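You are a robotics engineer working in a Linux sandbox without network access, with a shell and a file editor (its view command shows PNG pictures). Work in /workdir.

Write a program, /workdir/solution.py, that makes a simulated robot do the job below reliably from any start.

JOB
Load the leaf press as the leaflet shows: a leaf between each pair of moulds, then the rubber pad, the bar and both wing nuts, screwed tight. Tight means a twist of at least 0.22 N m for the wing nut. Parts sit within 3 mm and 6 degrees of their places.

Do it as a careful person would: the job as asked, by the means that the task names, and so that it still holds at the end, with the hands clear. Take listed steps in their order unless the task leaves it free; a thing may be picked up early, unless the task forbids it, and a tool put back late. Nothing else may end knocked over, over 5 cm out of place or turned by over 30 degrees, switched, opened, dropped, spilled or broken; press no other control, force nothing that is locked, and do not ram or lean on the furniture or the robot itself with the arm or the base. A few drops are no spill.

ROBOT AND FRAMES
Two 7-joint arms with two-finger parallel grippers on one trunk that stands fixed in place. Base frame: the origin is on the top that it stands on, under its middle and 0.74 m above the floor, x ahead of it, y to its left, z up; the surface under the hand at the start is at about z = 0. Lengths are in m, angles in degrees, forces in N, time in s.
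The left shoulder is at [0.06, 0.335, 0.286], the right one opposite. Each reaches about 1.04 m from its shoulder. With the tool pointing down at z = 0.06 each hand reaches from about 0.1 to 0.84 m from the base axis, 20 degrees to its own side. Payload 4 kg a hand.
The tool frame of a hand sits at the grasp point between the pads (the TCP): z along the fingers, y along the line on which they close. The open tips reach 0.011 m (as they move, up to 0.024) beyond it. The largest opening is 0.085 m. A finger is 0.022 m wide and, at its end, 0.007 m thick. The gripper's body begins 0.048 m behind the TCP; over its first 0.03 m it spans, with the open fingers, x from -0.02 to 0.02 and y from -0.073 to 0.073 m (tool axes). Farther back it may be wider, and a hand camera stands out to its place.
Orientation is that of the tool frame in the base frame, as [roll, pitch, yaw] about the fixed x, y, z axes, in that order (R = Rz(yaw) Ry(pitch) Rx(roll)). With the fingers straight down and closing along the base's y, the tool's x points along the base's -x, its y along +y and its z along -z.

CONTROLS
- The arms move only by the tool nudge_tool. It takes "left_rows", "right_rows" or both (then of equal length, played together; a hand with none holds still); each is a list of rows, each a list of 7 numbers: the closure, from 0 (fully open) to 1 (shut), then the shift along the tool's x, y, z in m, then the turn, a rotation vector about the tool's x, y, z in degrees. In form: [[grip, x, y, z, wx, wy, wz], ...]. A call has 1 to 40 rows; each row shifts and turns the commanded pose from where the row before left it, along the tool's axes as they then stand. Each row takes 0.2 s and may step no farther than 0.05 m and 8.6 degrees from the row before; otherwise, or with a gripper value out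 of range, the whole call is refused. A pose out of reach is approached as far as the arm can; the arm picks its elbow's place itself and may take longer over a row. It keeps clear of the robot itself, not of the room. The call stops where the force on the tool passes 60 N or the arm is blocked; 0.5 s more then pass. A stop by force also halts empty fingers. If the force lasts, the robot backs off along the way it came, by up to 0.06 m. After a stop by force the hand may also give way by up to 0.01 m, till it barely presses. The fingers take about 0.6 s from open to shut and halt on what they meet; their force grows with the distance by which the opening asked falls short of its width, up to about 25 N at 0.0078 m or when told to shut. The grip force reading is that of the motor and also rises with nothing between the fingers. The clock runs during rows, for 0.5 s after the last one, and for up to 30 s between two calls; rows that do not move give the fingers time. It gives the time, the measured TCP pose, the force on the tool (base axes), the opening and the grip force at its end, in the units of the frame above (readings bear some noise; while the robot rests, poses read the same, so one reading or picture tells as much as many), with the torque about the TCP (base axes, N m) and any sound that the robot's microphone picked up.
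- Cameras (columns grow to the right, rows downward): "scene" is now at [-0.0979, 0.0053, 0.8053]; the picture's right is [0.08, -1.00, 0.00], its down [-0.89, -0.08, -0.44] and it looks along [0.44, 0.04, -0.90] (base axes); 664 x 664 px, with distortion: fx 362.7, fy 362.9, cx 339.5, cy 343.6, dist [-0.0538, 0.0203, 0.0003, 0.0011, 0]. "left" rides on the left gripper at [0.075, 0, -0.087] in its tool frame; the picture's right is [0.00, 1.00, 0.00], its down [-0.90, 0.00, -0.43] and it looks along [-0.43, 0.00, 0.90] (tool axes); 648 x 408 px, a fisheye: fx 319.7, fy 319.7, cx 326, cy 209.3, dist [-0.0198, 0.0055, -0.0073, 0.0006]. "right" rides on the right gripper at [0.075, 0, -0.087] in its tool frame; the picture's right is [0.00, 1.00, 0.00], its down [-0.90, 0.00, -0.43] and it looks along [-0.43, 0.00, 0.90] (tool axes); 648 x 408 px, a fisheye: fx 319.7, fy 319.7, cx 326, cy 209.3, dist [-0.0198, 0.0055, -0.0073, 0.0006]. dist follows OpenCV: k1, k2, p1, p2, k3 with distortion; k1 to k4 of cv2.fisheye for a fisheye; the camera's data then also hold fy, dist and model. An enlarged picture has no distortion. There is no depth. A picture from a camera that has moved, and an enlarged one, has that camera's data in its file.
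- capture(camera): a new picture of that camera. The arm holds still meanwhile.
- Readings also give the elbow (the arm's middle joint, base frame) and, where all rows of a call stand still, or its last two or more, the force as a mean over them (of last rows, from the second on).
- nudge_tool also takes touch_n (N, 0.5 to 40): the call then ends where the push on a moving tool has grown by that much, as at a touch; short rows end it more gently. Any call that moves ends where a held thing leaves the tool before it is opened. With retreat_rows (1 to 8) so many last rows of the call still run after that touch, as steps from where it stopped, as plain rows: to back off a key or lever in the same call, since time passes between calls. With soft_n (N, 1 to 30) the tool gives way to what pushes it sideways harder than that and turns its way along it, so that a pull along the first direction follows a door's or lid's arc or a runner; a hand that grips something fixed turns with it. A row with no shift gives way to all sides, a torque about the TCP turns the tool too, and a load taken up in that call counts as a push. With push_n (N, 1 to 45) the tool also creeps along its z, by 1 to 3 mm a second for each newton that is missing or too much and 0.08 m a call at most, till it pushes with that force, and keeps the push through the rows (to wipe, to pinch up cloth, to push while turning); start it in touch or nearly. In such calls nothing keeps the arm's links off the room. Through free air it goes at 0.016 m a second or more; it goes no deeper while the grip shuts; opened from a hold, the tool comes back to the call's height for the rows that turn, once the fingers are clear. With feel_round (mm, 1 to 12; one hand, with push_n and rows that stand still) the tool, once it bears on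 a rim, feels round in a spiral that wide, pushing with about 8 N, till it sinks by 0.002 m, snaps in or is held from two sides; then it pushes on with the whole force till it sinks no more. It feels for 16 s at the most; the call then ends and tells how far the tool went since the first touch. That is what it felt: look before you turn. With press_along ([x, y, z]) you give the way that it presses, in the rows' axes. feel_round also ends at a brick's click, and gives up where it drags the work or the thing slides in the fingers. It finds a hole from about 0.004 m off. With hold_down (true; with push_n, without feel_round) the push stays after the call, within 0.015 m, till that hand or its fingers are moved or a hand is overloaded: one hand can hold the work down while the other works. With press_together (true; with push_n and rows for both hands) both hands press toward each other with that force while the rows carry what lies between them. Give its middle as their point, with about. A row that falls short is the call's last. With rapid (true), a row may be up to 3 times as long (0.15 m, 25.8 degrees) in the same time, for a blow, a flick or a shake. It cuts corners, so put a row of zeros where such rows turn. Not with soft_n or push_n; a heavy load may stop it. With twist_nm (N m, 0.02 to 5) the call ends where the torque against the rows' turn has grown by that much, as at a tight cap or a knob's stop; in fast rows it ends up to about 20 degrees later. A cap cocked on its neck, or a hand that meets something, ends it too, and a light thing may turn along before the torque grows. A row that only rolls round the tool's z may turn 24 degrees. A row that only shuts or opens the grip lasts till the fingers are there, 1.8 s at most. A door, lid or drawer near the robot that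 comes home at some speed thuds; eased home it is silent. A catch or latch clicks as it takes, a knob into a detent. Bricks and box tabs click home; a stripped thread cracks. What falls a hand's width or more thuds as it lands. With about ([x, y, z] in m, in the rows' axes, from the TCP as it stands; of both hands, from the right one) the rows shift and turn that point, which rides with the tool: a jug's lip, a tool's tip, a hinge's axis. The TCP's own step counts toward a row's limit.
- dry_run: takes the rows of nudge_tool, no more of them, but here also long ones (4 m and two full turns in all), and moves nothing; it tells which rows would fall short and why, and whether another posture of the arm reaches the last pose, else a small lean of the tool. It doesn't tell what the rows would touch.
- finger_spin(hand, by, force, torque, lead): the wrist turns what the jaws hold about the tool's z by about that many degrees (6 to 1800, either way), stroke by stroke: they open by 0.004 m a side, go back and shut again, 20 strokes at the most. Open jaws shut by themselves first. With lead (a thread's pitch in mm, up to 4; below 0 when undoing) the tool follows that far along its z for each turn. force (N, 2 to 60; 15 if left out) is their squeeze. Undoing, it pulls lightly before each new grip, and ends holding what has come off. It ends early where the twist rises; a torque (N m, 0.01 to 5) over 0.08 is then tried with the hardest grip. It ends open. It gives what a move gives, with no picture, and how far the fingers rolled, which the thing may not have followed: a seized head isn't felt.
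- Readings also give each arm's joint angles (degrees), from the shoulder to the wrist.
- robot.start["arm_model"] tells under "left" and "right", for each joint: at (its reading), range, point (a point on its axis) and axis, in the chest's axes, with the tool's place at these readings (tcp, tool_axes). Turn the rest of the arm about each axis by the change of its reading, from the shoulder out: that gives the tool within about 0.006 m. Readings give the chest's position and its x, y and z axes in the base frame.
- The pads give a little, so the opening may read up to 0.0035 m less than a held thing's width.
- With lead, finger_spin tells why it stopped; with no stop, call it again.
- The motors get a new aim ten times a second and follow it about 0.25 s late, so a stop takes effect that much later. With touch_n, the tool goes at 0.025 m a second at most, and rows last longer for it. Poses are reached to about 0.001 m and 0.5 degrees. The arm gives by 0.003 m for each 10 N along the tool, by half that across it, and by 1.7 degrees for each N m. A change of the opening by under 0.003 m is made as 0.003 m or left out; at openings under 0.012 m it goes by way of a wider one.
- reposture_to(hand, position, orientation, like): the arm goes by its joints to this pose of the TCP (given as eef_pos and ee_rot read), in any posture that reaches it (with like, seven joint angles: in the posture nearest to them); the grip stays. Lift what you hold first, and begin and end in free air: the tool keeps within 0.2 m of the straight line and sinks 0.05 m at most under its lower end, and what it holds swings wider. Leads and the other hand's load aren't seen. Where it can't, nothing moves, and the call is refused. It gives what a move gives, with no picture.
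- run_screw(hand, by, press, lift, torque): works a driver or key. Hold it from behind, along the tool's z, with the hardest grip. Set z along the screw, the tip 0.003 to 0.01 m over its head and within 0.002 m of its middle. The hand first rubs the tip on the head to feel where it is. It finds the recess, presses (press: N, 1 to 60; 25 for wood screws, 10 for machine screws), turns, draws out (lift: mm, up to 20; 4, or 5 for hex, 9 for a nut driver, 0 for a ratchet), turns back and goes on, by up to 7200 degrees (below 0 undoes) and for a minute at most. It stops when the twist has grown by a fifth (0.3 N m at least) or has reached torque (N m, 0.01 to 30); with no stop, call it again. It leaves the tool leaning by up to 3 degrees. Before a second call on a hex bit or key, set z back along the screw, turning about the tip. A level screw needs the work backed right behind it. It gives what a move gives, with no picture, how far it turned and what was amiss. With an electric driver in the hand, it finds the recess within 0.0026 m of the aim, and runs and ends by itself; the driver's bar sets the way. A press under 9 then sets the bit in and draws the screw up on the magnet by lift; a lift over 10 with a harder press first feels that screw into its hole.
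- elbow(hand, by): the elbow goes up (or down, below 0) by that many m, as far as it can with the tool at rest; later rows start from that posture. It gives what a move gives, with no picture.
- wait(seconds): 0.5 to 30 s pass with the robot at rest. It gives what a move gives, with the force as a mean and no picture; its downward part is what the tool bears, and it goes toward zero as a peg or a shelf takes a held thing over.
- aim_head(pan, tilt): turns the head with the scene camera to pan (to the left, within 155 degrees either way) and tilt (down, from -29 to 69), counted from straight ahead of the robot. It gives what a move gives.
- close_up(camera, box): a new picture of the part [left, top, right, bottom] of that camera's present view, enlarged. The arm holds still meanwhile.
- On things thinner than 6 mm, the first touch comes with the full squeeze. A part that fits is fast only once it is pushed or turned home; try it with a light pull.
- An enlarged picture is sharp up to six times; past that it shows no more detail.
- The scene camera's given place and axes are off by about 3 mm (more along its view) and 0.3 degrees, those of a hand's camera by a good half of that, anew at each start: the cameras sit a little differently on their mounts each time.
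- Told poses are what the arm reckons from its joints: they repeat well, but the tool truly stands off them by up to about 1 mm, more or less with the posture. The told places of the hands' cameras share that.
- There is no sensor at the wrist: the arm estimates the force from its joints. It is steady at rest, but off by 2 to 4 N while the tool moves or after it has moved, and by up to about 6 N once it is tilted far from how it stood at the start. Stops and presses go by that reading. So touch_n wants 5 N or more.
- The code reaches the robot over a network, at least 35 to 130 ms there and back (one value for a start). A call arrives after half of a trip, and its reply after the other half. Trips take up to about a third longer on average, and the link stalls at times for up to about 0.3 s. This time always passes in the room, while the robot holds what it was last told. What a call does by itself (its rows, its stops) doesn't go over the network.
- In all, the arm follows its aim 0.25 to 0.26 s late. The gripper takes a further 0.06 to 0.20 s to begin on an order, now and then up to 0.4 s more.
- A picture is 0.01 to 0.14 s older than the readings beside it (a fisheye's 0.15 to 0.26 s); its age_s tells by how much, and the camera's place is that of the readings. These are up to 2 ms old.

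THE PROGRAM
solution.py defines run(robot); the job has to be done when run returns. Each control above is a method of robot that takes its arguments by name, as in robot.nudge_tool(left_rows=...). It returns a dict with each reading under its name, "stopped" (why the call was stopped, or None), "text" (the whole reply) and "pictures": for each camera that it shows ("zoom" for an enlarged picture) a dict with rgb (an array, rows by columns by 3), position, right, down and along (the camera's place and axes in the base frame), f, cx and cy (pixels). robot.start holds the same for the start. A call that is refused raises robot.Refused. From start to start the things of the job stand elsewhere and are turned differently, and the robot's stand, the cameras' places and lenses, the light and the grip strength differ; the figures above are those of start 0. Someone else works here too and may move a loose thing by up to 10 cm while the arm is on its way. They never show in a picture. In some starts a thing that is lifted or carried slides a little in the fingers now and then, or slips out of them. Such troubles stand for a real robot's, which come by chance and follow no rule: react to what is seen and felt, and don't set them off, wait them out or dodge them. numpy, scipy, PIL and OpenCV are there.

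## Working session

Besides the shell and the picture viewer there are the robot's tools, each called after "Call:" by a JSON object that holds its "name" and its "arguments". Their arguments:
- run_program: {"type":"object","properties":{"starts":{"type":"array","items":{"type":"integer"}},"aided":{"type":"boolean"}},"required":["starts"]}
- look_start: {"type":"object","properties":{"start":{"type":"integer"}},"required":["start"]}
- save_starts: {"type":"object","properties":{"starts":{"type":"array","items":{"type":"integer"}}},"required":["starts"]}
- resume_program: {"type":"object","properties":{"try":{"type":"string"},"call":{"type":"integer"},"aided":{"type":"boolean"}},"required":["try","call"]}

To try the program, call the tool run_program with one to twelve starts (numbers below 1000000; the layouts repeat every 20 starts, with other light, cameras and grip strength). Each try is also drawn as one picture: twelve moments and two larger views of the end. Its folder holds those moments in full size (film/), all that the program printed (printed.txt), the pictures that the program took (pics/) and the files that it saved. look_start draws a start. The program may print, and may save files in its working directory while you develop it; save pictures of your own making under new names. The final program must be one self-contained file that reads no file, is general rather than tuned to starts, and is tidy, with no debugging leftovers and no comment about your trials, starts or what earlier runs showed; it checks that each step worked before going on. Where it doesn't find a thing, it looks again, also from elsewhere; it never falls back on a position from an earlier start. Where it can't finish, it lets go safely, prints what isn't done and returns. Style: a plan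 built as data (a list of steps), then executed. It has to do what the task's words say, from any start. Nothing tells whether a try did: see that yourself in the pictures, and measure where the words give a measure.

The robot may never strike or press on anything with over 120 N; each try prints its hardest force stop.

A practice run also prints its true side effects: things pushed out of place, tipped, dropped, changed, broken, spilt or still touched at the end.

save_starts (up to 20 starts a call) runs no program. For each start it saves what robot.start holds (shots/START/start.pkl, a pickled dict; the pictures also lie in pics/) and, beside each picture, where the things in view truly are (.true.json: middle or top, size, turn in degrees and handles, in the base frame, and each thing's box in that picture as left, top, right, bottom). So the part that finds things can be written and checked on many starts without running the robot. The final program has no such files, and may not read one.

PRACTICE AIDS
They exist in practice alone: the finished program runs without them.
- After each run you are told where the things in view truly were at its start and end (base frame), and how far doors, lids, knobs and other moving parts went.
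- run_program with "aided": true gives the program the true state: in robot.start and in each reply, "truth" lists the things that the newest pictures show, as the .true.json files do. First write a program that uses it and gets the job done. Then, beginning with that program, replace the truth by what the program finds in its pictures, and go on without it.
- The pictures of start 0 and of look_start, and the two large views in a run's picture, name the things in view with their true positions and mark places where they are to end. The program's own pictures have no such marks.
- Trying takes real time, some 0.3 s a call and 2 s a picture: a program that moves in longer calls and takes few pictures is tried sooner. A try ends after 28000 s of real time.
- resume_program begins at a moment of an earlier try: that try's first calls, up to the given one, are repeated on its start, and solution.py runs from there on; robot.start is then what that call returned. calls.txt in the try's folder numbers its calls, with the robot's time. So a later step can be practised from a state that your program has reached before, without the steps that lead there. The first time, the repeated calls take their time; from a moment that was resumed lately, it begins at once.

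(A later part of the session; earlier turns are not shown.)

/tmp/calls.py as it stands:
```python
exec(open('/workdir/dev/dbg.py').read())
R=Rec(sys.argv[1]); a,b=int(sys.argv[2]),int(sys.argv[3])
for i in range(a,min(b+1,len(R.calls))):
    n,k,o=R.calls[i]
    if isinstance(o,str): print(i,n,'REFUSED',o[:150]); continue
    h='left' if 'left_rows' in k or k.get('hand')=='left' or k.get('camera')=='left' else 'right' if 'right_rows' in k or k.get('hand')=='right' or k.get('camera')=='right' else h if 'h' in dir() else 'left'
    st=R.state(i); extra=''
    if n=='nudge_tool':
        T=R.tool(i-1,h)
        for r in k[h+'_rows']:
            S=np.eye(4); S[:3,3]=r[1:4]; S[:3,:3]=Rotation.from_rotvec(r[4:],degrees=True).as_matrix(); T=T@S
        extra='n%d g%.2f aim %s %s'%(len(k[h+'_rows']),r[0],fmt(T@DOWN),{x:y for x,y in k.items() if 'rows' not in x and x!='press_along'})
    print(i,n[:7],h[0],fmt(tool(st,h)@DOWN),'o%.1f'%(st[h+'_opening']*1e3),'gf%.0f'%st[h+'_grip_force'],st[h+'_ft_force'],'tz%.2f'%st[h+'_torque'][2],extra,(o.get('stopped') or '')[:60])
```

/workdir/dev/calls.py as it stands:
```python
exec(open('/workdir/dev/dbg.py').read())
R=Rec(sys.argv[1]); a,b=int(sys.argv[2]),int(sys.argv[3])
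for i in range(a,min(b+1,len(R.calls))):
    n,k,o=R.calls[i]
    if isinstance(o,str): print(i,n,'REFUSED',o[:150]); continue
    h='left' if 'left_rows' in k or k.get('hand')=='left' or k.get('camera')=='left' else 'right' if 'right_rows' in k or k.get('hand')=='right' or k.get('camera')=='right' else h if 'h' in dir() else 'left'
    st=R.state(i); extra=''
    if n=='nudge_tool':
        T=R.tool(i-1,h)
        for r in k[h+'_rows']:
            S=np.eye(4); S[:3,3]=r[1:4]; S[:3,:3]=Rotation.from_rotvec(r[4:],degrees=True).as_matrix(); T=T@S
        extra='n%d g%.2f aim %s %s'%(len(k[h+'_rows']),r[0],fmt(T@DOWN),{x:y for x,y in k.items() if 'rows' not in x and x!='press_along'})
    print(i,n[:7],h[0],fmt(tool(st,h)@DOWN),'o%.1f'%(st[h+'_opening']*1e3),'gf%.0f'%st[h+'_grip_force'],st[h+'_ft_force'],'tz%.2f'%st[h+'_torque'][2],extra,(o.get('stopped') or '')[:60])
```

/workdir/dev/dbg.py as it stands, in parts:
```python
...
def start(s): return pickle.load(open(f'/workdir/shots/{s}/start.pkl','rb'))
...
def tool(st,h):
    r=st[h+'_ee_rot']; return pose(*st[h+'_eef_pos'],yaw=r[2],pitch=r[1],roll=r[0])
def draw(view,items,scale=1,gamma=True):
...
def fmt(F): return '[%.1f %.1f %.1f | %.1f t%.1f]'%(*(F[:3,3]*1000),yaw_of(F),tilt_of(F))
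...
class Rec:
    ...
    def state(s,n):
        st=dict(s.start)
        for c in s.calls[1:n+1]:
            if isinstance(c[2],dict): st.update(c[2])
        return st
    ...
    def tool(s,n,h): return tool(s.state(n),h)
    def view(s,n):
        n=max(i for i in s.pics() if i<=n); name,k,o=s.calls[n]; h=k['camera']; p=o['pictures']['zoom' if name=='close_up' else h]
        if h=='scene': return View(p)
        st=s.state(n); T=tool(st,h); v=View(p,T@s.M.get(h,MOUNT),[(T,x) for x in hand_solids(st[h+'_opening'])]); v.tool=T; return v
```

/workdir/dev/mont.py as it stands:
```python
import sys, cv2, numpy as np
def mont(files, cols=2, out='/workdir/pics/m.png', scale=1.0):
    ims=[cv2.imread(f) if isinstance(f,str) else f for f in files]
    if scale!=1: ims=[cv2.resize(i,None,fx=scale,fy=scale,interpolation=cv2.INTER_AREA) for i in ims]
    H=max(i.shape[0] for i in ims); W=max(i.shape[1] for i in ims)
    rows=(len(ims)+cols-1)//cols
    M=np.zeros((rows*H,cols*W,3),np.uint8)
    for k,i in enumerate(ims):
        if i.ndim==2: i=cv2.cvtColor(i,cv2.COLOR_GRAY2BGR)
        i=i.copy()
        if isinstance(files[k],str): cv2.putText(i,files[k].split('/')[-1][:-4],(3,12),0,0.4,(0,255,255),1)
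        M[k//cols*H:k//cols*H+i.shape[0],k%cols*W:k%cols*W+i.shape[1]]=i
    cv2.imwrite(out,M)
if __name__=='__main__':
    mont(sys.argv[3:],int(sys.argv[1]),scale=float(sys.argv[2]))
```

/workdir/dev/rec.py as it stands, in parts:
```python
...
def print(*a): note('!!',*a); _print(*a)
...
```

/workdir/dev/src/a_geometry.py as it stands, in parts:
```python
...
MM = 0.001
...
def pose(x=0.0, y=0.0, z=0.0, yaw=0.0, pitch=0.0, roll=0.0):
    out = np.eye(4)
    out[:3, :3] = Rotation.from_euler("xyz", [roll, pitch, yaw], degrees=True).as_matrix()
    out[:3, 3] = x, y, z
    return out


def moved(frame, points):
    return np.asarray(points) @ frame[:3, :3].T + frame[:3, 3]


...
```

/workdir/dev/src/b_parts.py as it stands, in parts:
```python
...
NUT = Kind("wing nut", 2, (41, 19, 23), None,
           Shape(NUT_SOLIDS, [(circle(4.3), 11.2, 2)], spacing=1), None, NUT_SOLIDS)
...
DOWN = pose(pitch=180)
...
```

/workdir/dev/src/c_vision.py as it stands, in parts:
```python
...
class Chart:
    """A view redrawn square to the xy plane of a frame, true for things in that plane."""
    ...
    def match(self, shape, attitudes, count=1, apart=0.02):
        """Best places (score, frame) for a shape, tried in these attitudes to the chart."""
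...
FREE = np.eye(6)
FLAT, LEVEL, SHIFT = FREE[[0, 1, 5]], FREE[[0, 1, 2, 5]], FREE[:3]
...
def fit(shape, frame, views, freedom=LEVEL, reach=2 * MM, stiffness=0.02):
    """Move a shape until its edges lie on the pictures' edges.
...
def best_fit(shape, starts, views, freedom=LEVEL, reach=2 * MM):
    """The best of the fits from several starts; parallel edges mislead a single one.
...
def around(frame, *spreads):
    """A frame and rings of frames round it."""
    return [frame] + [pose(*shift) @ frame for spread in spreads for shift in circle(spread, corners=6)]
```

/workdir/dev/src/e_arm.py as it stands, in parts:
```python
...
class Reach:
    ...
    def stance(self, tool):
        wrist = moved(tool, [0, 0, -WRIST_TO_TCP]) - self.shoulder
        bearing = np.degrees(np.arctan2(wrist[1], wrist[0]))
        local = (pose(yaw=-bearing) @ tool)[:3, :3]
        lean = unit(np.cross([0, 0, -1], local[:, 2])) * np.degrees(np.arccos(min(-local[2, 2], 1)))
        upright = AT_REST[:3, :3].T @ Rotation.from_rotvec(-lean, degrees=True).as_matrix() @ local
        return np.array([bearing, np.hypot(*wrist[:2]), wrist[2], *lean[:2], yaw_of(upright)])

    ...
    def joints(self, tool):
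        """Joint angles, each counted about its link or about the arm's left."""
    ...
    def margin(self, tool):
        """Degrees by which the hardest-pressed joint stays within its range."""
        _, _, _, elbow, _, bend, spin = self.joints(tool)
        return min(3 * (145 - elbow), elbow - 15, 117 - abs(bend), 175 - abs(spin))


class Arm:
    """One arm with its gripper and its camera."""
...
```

```bash
cd /workdir && ls runs/021_start20 && cat runs/021_start20/printed.txt | tail -20; python3 - <<'E'
exec(open('/workdir/dev/dbg.py').read())
ims=[]
for run,n in (('021_start20',661),('021_start36',619),('021_start20',674),('021_start36',626)):
    R=Rec(run); v=R.view(n); print(v.rgb.shape); ims.append(cv2.resize(draw(v,[]),(500,500)))
mont(ims,4,scale=0.8)
E
```

```text
calls.txt
film
film.png
log.txt
pics
printed.txt
rec.pkl
solution.py
states.pkl
seat lower mould 2: the lower mould is not held as it should be
put on the bar: the bar is no longer where it was
put on the bar: the bar is no longer where it was
put on the bar: the bar is no longer where it was
put on the right wing nut: the right hand was stopped on its way
put on the right wing nut: the right hand fell short
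put on the right wing nut: the right hand fell short
put on the right wing nut: the right hand fell short
Not done: put on the right wing nut; run down the right wing nut; tighten the left wing nut; tighten the right wing nut; make sure that the left wing nut is still tight
(664, 664, 3)
(664, 664, 3)
(648, 648, 3)
(664, 664, 3)
```

View /workdir/pics/m.png

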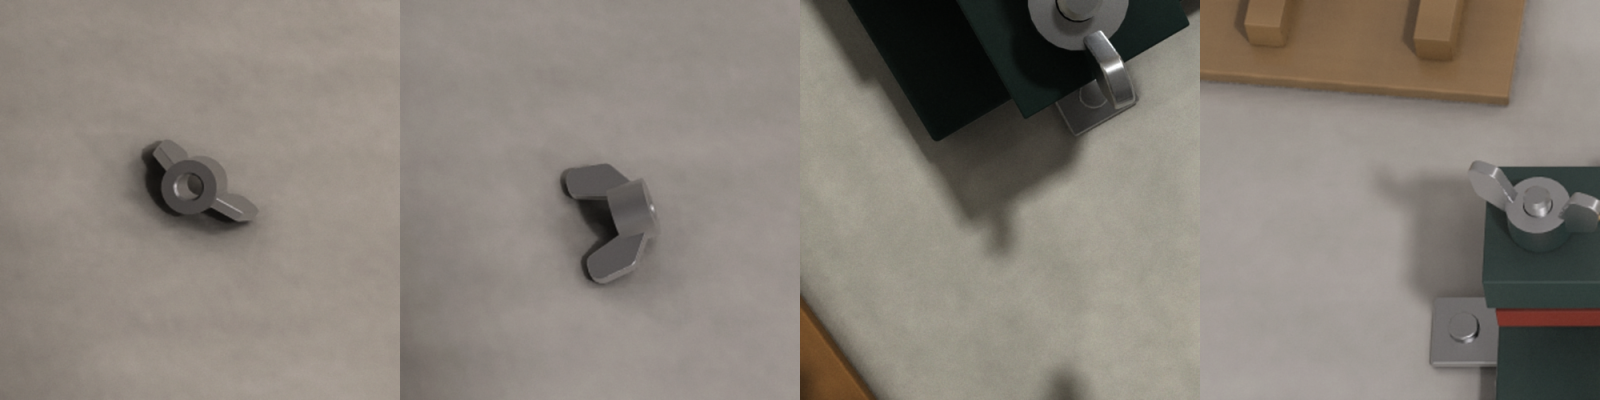

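```bash
cd /workdir && python3 - <<'E'
exec(open('/workdir/dev/dbg.py').read())
ims=[]
def rest(att):
    pts=np.vstack([s.starts for s in NUT.solids]); p=moved(att,pts)
    c=moved(att,[0,0,0.0115])
    return pose(-c[0],-c[1],-p[:,2].min())@att
for run,n,pl in (('021_start20',661,(0.462,-0.391)),('021_start36',619,(0.3937,-0.343))):
    R=Rec(run); v=R.view(n)
    chart=Chart(v,pose(*pl,0.011),0.04,0.6*MM)
    best=(None,0)
    for roll in (90,100,110,118,123,130,140):
        att=rest(pose(roll=roll))
        atts=[pose(z=-0.011,yaw=y)@att for y in range(0,360,8)]
        sc,F=chart.match(NUT.shape,atts)[0]
        F,s=best_fit(NUT.shape,[F,*around(F,MM)[1::2]],[v],FLAT,1.5*MM)
        print(roll,'%.2f'%sc,fmt(F),'%.2f'%s)
        if s>best[1]: best=(F,s)
    F,s=fit(NUT.shape,best[0],[v],FREE[[0,1,3,4,5]]); print(fmt(F),s,F[2,:3])
    ims.append(cv2.resize(draw(v,[(NUT.shape,F)])[200:464,200:464],(600,600)))
mont(ims,2,scale=1)
E
python3 dev/calls.py 021_start20 672 682;  python3 dev/calls.py 021_start32 531 552; python3 dev/calls.py 021_start36 626 634
```

```text
90 0.39 [480.5 -374.0 9.6 | -31.3 t90.0] 0.27
100 0.39 [484.6 -377.9 11.4 | -41.9 t100.0] 0.26
110 0.48 [462.2 -382.8 12.9 | 40.1 t110.0] 0.47
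118 0.69 [464.6 -386.4 13.7 | 39.2 t118.0] 0.60
123 0.78 [464.8 -386.6 14.2 | 40.0 t123.0] 0.81
130 0.60 [463.9 -386.3 16.1 | 40.2 t130.0] 0.57
140 0.57 [460.4 -383.3 18.7 | 41.2 t140.0] 0.42
[464.6 -386.5 14.2 | 40.4 t121.7] 0.8685047694703748 [ 0.01  0.85 -0.52]
90 0.45 [385.1 -355.5 9.6 | -174.1 t90.0] 0.43
100 0.52 [387.2 -356.4 11.4 | -176.8 t100.0] 0.54
110 0.69 [388.5 -357.4 12.9 | -175.3 t110.0] 0.63
118 0.68 [389.3 -356.7 13.7 | -174.5 t118.0] 0.76
123 0.71 [389.1 -357.3 14.2 | -177.3 t123.0] 0.83
130 0.53 [388.8 -356.1 16.1 | -177.1 t130.0] 0.55
140 0.42 [387.6 -353.6 18.7 | 179.9 t140.0] 0.45
[389.0 -357.3 14.2 | -177.4 t122.0] 0.8434650694224549 [ 0.01  0.85 -0.53]
672 nudge_t l [382.7 221.4 102.9 | 60.0 t9.9] o84.9 gf0 [-1.9, -0.6, 0.0] tz-0.11 n36 g0.00 aim [382.9 221.3 103.5 | 60.0 t10.0] {} 
673 wait l [382.5 221.3 103.4 | 60.0 t9.9] o84.9 gf0 [-2.0, -0.5, -0.1] tz-0.14  
674 close_u l [382.5 221.3 103.4 | 60.0 t9.9] o84.9 gf0 [-2.0, -0.5, -0.1] tz-0.14  
675 nudge_t l [480.7 330.7 335.7 | 179.8 t0.1] o84.9 gf0 [-0.3, -0.1, 1.0] tz-0.14 n21 g0.00 aim [480.0 330.0 336.3 | 180.0 t0.0] {} 
676 wait l [480.6 330.7 335.8 | 179.7 t0.1] o84.9 gf0 [-0.3, -0.2, 1.0] tz-0.14  
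677 nudge_t r [218.5 210.5 358.2 | -25.7 t7.4] o85.2 gf0 [0.1, 1.4, 2.6] tz0.00 n40 g0.00 aim [-68.9 269.3 294.5 | 30.0 t10.0] {} 
678 nudge_t r [211.8 224.3 162.3 | -25.7 t7.5] o85.2 gf0 [1.4, 0.9, 0.6] tz0.02 n6 g0.00 aim [213.0 224.4 162.3 | -25.7 t7.4] {} 
679 wait r [212.2 224.7 162.5 | -25.8 t7.4] o85.2 gf0 [1.9, 1.2, 0.9] tz0.01  
680 nudge_t l [480.6 330.7 335.8 | 179.7 t0.1] o84.9 gf0 [-0.4, -0.1, 1.0] tz-0.14 n2 g0.00 aim [480.6 330.7 335.8 | 179.7 t0.1] {} 
681 nudge_t l [480.6 330.8 335.8 | 179.7 t0.1] o84.9 gf0 [-0.5, -0.1, 1.1] tz-0.14 n2 g0.00 aim [480.6 330.7 335.8 | 179.7 t0.1] {} 
682 wait l [480.6 330.7 335.8 | 179.7 t0.1] o84.9 gf0 [-0.4, -0.1, 1.1] tz-0.13  
531 close_u r [522.2 -254.5 23.5 | -173.6 t44.8] o54.0 gf0 [-0.1, -1.1, -1.8] tz0.19  
532 nudge_t r [522.1 -254.6 24.0 | -173.6 t44.9] o41.2 gf35 [-0.2, -1.8, 1.5] tz0.28 n2 g0.67 aim [522.2 -254.5 23.5 | -173.6 t44.8] {} 
533 nudge_t r [521.5 -254.4 57.9 | -173.6 t44.8] o41.2 gf35 [0.1, -0.7, -1.4] tz0.11 n4 g0.67 aim [522.1 -254.6 59.0 | -173.6 t44.9] {} 
534 wait r [521.8 -254.5 57.8 | -173.6 t44.9] o41.2 gf34 [1.0, -0.1, -1.1] tz0.09  
535 nudge_t r [391.3 -284.9 62.5 | 89.6 t45.2] o41.2 gf35 [0.1, -0.5, -1.1] tz-0.01 n32 g0.67 aim [390.2 -284.5 62.5 | 89.5 t45.1] {} 
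536 wait r [391.0 -284.7 63.0 | 89.7 t45.1] o41.2 gf35 [0.4, -0.3, -1.3] tz-0.01  
537 nudge_t r [389.8 -284.2 47.3 | 89.2 t45.2] o41.2 gf34 [1.1, 1.0, -1.9] tz0.21 n2 g0.67 aim [390.2 -284.5 47.5 | 89.5 t45.1] {} 
538 nudge_t r [389.8 -284.7 28.5 | 89.6 t45.4] o41.2 gf35 [0.2, 0.7, -1.2] tz0.17 n12 g0.67 aim [390.2 -284.5 24.5 | 89.5 t45.1] {'touch_n': 7} stopped in row 12 (right hand): the force on the tool change
539 nudge_t r [389.8 -284.5 28.5 | 89.6 t44.9] o46.1 gf0 [1.6, 1.6, -1.7] tz0.24 n2 g0.46 aim [389.8 -284.7 28.5 | 89.6 t45.4] {} 
540 nudge_t r [389.3 -285.0 88.6 | 89.6 t44.8] o46.1 gf0 [-0.8, 0.6, -2.3] tz-0.14 n5 g0.46 aim [389.8 -284.5 88.5 | 89.6 t44.9] {} 
541 wait r [389.3 -285.3 88.7 | 89.6 t44.9] o46.1 gf0 [-0.2, 0.7, -2.6] tz-0.05  
542 nudge_t r [288.0 -270.3 60.5 | 89.4 t13.6] o84.8 gf0 [-0.8, 1.0, -0.3] tz0.17 n18 g0.00 aim [390.5 -256.1 75.2 | 90.0 t10.0] {} 
543 wait r [288.1 -270.4 60.6 | 89.3 t13.7] o84.8 gf0 [-0.8, 0.8, -0.1] tz0.16  
544 nudge_t l [479.7 330.3 336.4 | -179.8 t0.1] o85.1 gf0 [0.0, -1.3, 1.3] tz0.21 n2 g0.00 aim [479.7 330.3 336.4 | -179.8 t0.1] {} 
545 nudge_t l [479.7 330.3 336.4 | -179.8 t0.1] o85.1 gf0 [0.0, -1.3, 1.3] tz0.20 n2 g0.00 aim [479.7 330.3 336.4 | -179.8 t0.1] {} 
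546 wait l [479.7 330.3 336.4 | -179.8 t0.1] o85.1 gf0 [0.0, -1.3, 1.3] tz0.21  
547 nudge_t r [288.1 -270.4 60.6 | 89.3 t13.7] o84.8 gf0 [-0.8, 0.9, 0.0] tz0.17 n2 g0.00 aim [288.1 -270.4 60.6 | 89.3 t13.7] {} 
548 nudge_t r [287.3 -272.2 142.3 | 89.4 t13.7] o84.8 gf0 [-0.9, 1.1, -1.1] tz0.04 n6 g0.00 aim [288.1 -270.4 160.0 | 89.3 t13.7] {} 
549 wait r [287.2 -272.3 142.0 | 89.4 t13.7] o84.8 gf0 [-0.8, 1.2, -1.1] tz0.05  
550 nudge_t r [285.8 -273.3 161.3 | 89.4 t13.4] o84.8 gf0 [-1.0, 1.5, 0.3] tz-0.04 n18 g0.00 aim [473.6 -403.0 336.2 | 170.0 t0.0] {} 
551 wait r [285.9 -273.3 161.2 | 89.4 t13.4] o84.8 gf0 [-1.1, 1.5, 0.1] tz-0.05  
552 nudge_t l [479.7 330.3 336.4 | -179.8 t0.1] o85.1 gf0 [0.0, -1.2, 1.4] tz0.21 n2 g0.00 aim [479.7 330.3 336.4 | -179.8 t0.1] {} 
626 close_u l [479.7 330.3 336.6 | -179.9 t0.2] o85.1 gf0 [-0.3, -1.3, -0.9] tz0.04  
627 nudge_t l [145.8 106.7 203.6 | 60.0 t9.9] o85.1 gf0 [0.0, -2.1, 1.3] tz0.09 n27 g0.00 aim [145.6 106.8 202.7 | 60.0 t10.0] {} 
628 wait l [145.8 106.6 203.5 | 60.0 t9.9] o85.1 gf0 [-0.1, -2.0, 1.0] tz0.08  
629 capture l [145.8 106.6 203.5 | 60.0 t9.9] o85.1 gf0 [-0.1, -2.0, 1.0] tz0.08  
630 nudge_t l [37.7 96.6 201.1 | 60.0 t9.3] o85.1 gf0 [2.4, -1.7, -0.2] tz0.03 n19 g0.00 aim [-65.7 136.7 98.7 | 60.0 t10.0] {} 
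631 wait l [38.0 96.5 201.2 | 60.0 t9.2] o85.1 gf0 [2.5, -1.8, -0.1] tz0.04  
632 nudge_t l [38.0 96.5 201.2 | 60.0 t9.2] o85.1 gf0 [2.4, -1.9, -0.2] tz0.03 n2 g0.00 aim [38.0 96.5 201.2 | 60.0 t9.2] {} 
633 nudge_t l [38.0 96.5 201.2 | 60.0 t9.2] o85.1 gf0 [2.5, -1.8, -0.2] tz0.04 n2 g0.00 aim [38.0 96.5 201.2 | 60.0 t9.2] {} 
634 wait l [38.0 96.5 201.2 | 60.0 t9.2] o85.1 gf0 [2.5, -2.0, -0.2] tz0.03  
```

View /workdir/pics/m.png

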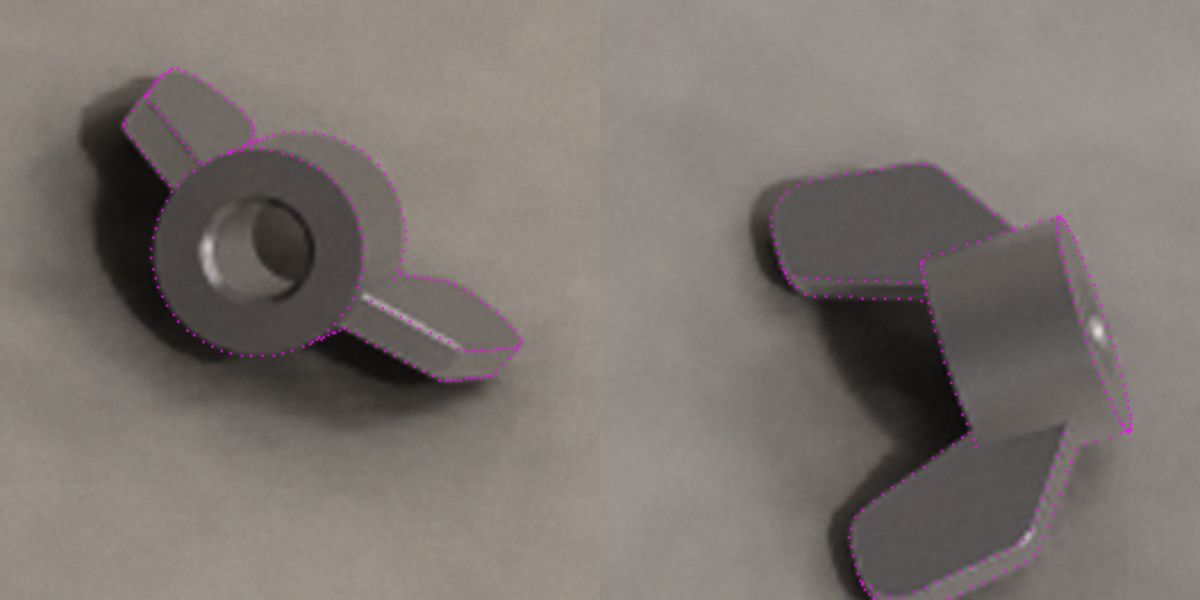

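```bash
cd /workdir && python3 - <<'E'
exec(open('/workdir/dev/dbg.py').read())
R=Rec('021_start32')
from types import SimpleNamespace
link=SimpleNamespace(readings=R.start)
arm=Arm(link,'right')
for n in (525,531,534,536,541,542,548,550,558,566):
    st=R.state(n); T=tool(st,'right')
    print(n,st['right_joint angles'],st['right_elbow'],arm.reach.joints(T),arm.reach.stance(T))
print(R.calls[542][2]['text'][:1500]); print(R.calls[550][2]['text'][:800])
T=R.tool(541,'right')
for r in R.calls[542][1]['right_rows']:
    S=np.eye(4); S[:3,3]=r[1:4]; S[:3,:3]=Rotation.from_rotvec(r[4:],degrees=True).as_matrix(); T=T@S
    print(fmt(T@DOWN),arm.reach.joints(T),'%.0f'%arm.reach.margin(T))
print(R.start['arm_model']['right']['range'])
E
```

```text
525 [43.8, 46.1, 46.2, 144.5, 26.7, -52.4, -41.3] [0.286, -0.1239, 0.574] [ 11.46  38.17   0.   143.33   4.52 -46.4    0.47] [ 11.46   0.25   0.02  -3.63 -44.75   4.94]
531 [41.6, 59.9, 42.1, 144.1, 19.9, -64.3, -41.9] [0.3381, -0.092, 0.4931] [ 11.43  51.56   0.   142.99   3.77 -59.31   1.65] [ 11.43   0.25  -0.04  -3.6  -44.66   4.91]
534 [42.9, 52.3, 44.9, 144.9, 24.1, -58.3, -41.7] [0.311, -0.107, 0.54] [ 11.46  43.99   0.   143.76   4.11 -52.63   1.09] [ 11.46   0.25  -0.01  -3.63 -44.75   4.93]
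536 [13.9, 65.3, 65.7, 122.1, 107.8, -102.0, -171.9] [0.4361, -0.2461, 0.4562] [-27.6   44.58   0.   120.7   51.3   53.27  16.76] [-27.6    0.38  -0.    39.82  21.18  62.5 ]
541 [14.9, 61.7, 68.0, 122.2, 111.1, -102.5, -173.9] [0.423, -0.2431, 0.4801] [-27.65  40.52   0.   120.76  48.84  55.7   20.72] [-27.65   0.37   0.02  39.56  21.25  62.46]
542 [49.9, 92.2, 116.2, 137.2, 120.1, -117.5, -175.2] [0.3418, -0.0179, 0.2638] [  2.66  26.84   0.   135.71  19.17  28.93  74.72] [ 2.66  0.28  0.08  9.19 10.03 92.46]
548 [50.1, 81.0, 125.3, 131.6, 133.2, -117.4, -175.5] [0.3392, -0.0199, 0.347] [  2.07  13.13   0.   130.3   12.59  47.37  82.44] [ 2.07  0.28  0.16  9.28 10.02 91.86]
550 [50.6, 78.1, 127.2, 130.4, 135.8, -117.1, -175.8] [0.3339, -0.0211, 0.3679] [  1.86  10.05   0.   129.06  11.82  51.22  83.43] [ 1.86  0.28  0.18  9.23  9.65 91.68]
558 [50.7, 76.6, 128.1, 129.5, 137.3, -117.1, -176.0] [0.3321, -0.0218, 0.3778] [  1.66   8.62   0.   128.12  11.41  53.57  83.87] [ 1.66  0.28  0.19  9.2   9.68 91.48]
566 [50.6, 75.0, 128.5, 128.7, 138.4, -117.0, -175.6] [0.3311, -0.0249, 0.3899] [  0.95   7.43   0.   127.3   11.44  55.78  82.91] [ 0.95  0.28  0.2   9.49  9.87 90.23]
time_s: 921.8
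left_eef_pos: [0.4797, 0.3304, 0.3364]
left_ee_rot: [179.9, 0.0, 0.2]
left_ft_force: [0.0, -1.3, 1.3]
left_torque: [0.18, 0.06, 0.2]
left_opening: 0.0851
left_grip_force: 0.0
left_joint angles: [-1.7, 15.1, -1.8, 83.4, 0.4, 81.5, -0.4]
left_elbow: [0.1687, 0.339, 0.6918]
right_eef_pos: [0.288, -0.2703, 0.0605]
right_ee_rot: [169.5, 8.7, -90.6]
right_ft_force: [-0.8, 1.0, -0.3]
right_torque: [-0.31, -0.13, 0.17]
right_opening: 0.0848
right_grip_force: 0.0
right_joint angles: [49.9, 92.2, 116.2, 137.2, 120.1, -117.5, -175.2]
right_elbow: [0.3418, -0.0179, 0.2638]
right hand out of reach, approached as far as the arm can: row 11 (row 11: joint 6, 7 at its end (1 is at the shoulder); short by 0.003 m and 1.0 degrees)
right joints allow a turn about the tool's z of: [0.0, -360.0]
chest position: [-0.0, -0.0001, 0.2857]
chest axes: [[1.0, 0.0, 0.0], [0.0, 1.0, 0.0], [0.0, 0.0, 1.0]]
head pan, tilt: [0.1, 62.0]
time_s: 930.7
left_eef_pos: [0.4798, 0.3303, 0.3363]
left_ee_rot: [179.9, 0.0, 0.2]
left_ft_force: [0.0, -1.2, 1.3]
left_torque: [0.17, 0.04, 0.18]
left_opening: 0.0851
left_grip_force: 0.1
left_joint angles: [-1.7, 15.1, -1.8, 83.4, 0.4, 81.6, -0.4]
left_elbow: [0.1687, 0.339, 0.6918]
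right_eef_pos: [0.2858, -0.2733, 0.1613]
right_ee_rot: [170.0, 8.9, -90.6]
right_ft_force: [-1.0, 1.5, 0.3]
right_torque: [-0.29, -0.32, -0.04]
right_opening: 0.0848
right_grip_force: 0.2
right_joint angles: [50.6, 78.1, 127.2, 130.4, 135.8, -117.1, -175.8]
right_elbow: [0.3339, -0.0211, 0.3679]
right hand out of reach, approached as far as the arm can: row 1 (row 1: joint 6, 7 at its end (1 is at the shoulder); short by 0.01 m and 0.0 degrees)
right joints allow a turn about the tool's z of: [0.0, -360.0]
c
[389.3 -285.3 88.7 | 89.6 t44.9] [-27.65  40.52   0.   120.76  48.84  55.7   20.72] 61
[389.3 -285.3 88.7 | 89.6 t44.9] [-27.65  40.52   0.   120.76  48.84  55.7   20.72] 61
[364.2 -271.0 81.3 | 88.3 t41.2] [-24.16  38.49   0.   124.81  47.84  51.06  23.78] 61
[340.2 -261.0 74.8 | 87.5 t37.6] [-20.68  36.54   0.   128.48  46.69  46.6   27.27] 50
[318.7 -255.1 69.4 | 87.2 t33.9] [-17.19  34.7    0.   131.62  45.19  42.41  31.37] 40
[300.9 -253.1 65.1 | 87.2 t30.3] [-13.71  32.98   0.   134.1   43.05  38.62  36.33] 33
[287.9 -254.2 61.9 | 87.4 t26.7] [-10.23  31.37   0.   135.84  40.01  35.34  42.39] 27
[280.2 -257.6 59.9 | 87.8 t23.1] [ -6.74  29.91   0.   136.79  35.82  32.69  49.73] 25
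[278.4 -262.3 59.1 | 88.3 t19.6] [ -3.26  28.62   0.   136.93  30.4   30.75  58.36] 24
[282.3 -267.3 59.5 | 88.8 t16.1] [  0.23  27.56   0.   136.3   23.9   29.61  68.05] 26
[291.7 -271.4 61.1 | 89.3 t12.8] [  3.71  26.77   0.   134.96  16.72  29.28  78.36] 30
[305.9 -273.9 64.1 | 89.7 t9.8] [  7.19  26.28   0.   133.01   9.36  29.71  88.73] 36
[324.0 -274.0 68.3 | 90.0 t7.5] [ 10.68  26.07   0.   130.56   2.24  30.77  98.71] 43
[345.0 -271.2 73.8 | 90.2 t6.6] [ 14.16  26.13   0.   127.75  -4.38  32.32 108.01] 52
[367.5 -265.2 80.6 | 90.2 t7.6] [ 17.65  26.41   0.   124.72 -10.41  34.2  116.54] 58
[390.5 -256.1 88.7 | 90.0 t10.0] [ 21.13  26.81   0.   121.61 -15.89  36.27 124.35] 51
[390.5 -256.1 88.7 | 90.0 t10.0] [ 21.13  26.81   0.   121.61 -15.89  36.27 124.35] 51
[390.5 -256.1 75.2 | 90.0 t10.0] [ 21.13  28.68   0.   122.31 -16.92  33.81 125.62] 49
[[-175.0, 175.0], [-126.0, 126.0], [-175.0, 175.0], [2.0, 145.0], [-175.0, 175.0], [-117.0, 117.0], [-175.0, 175.0]]
```

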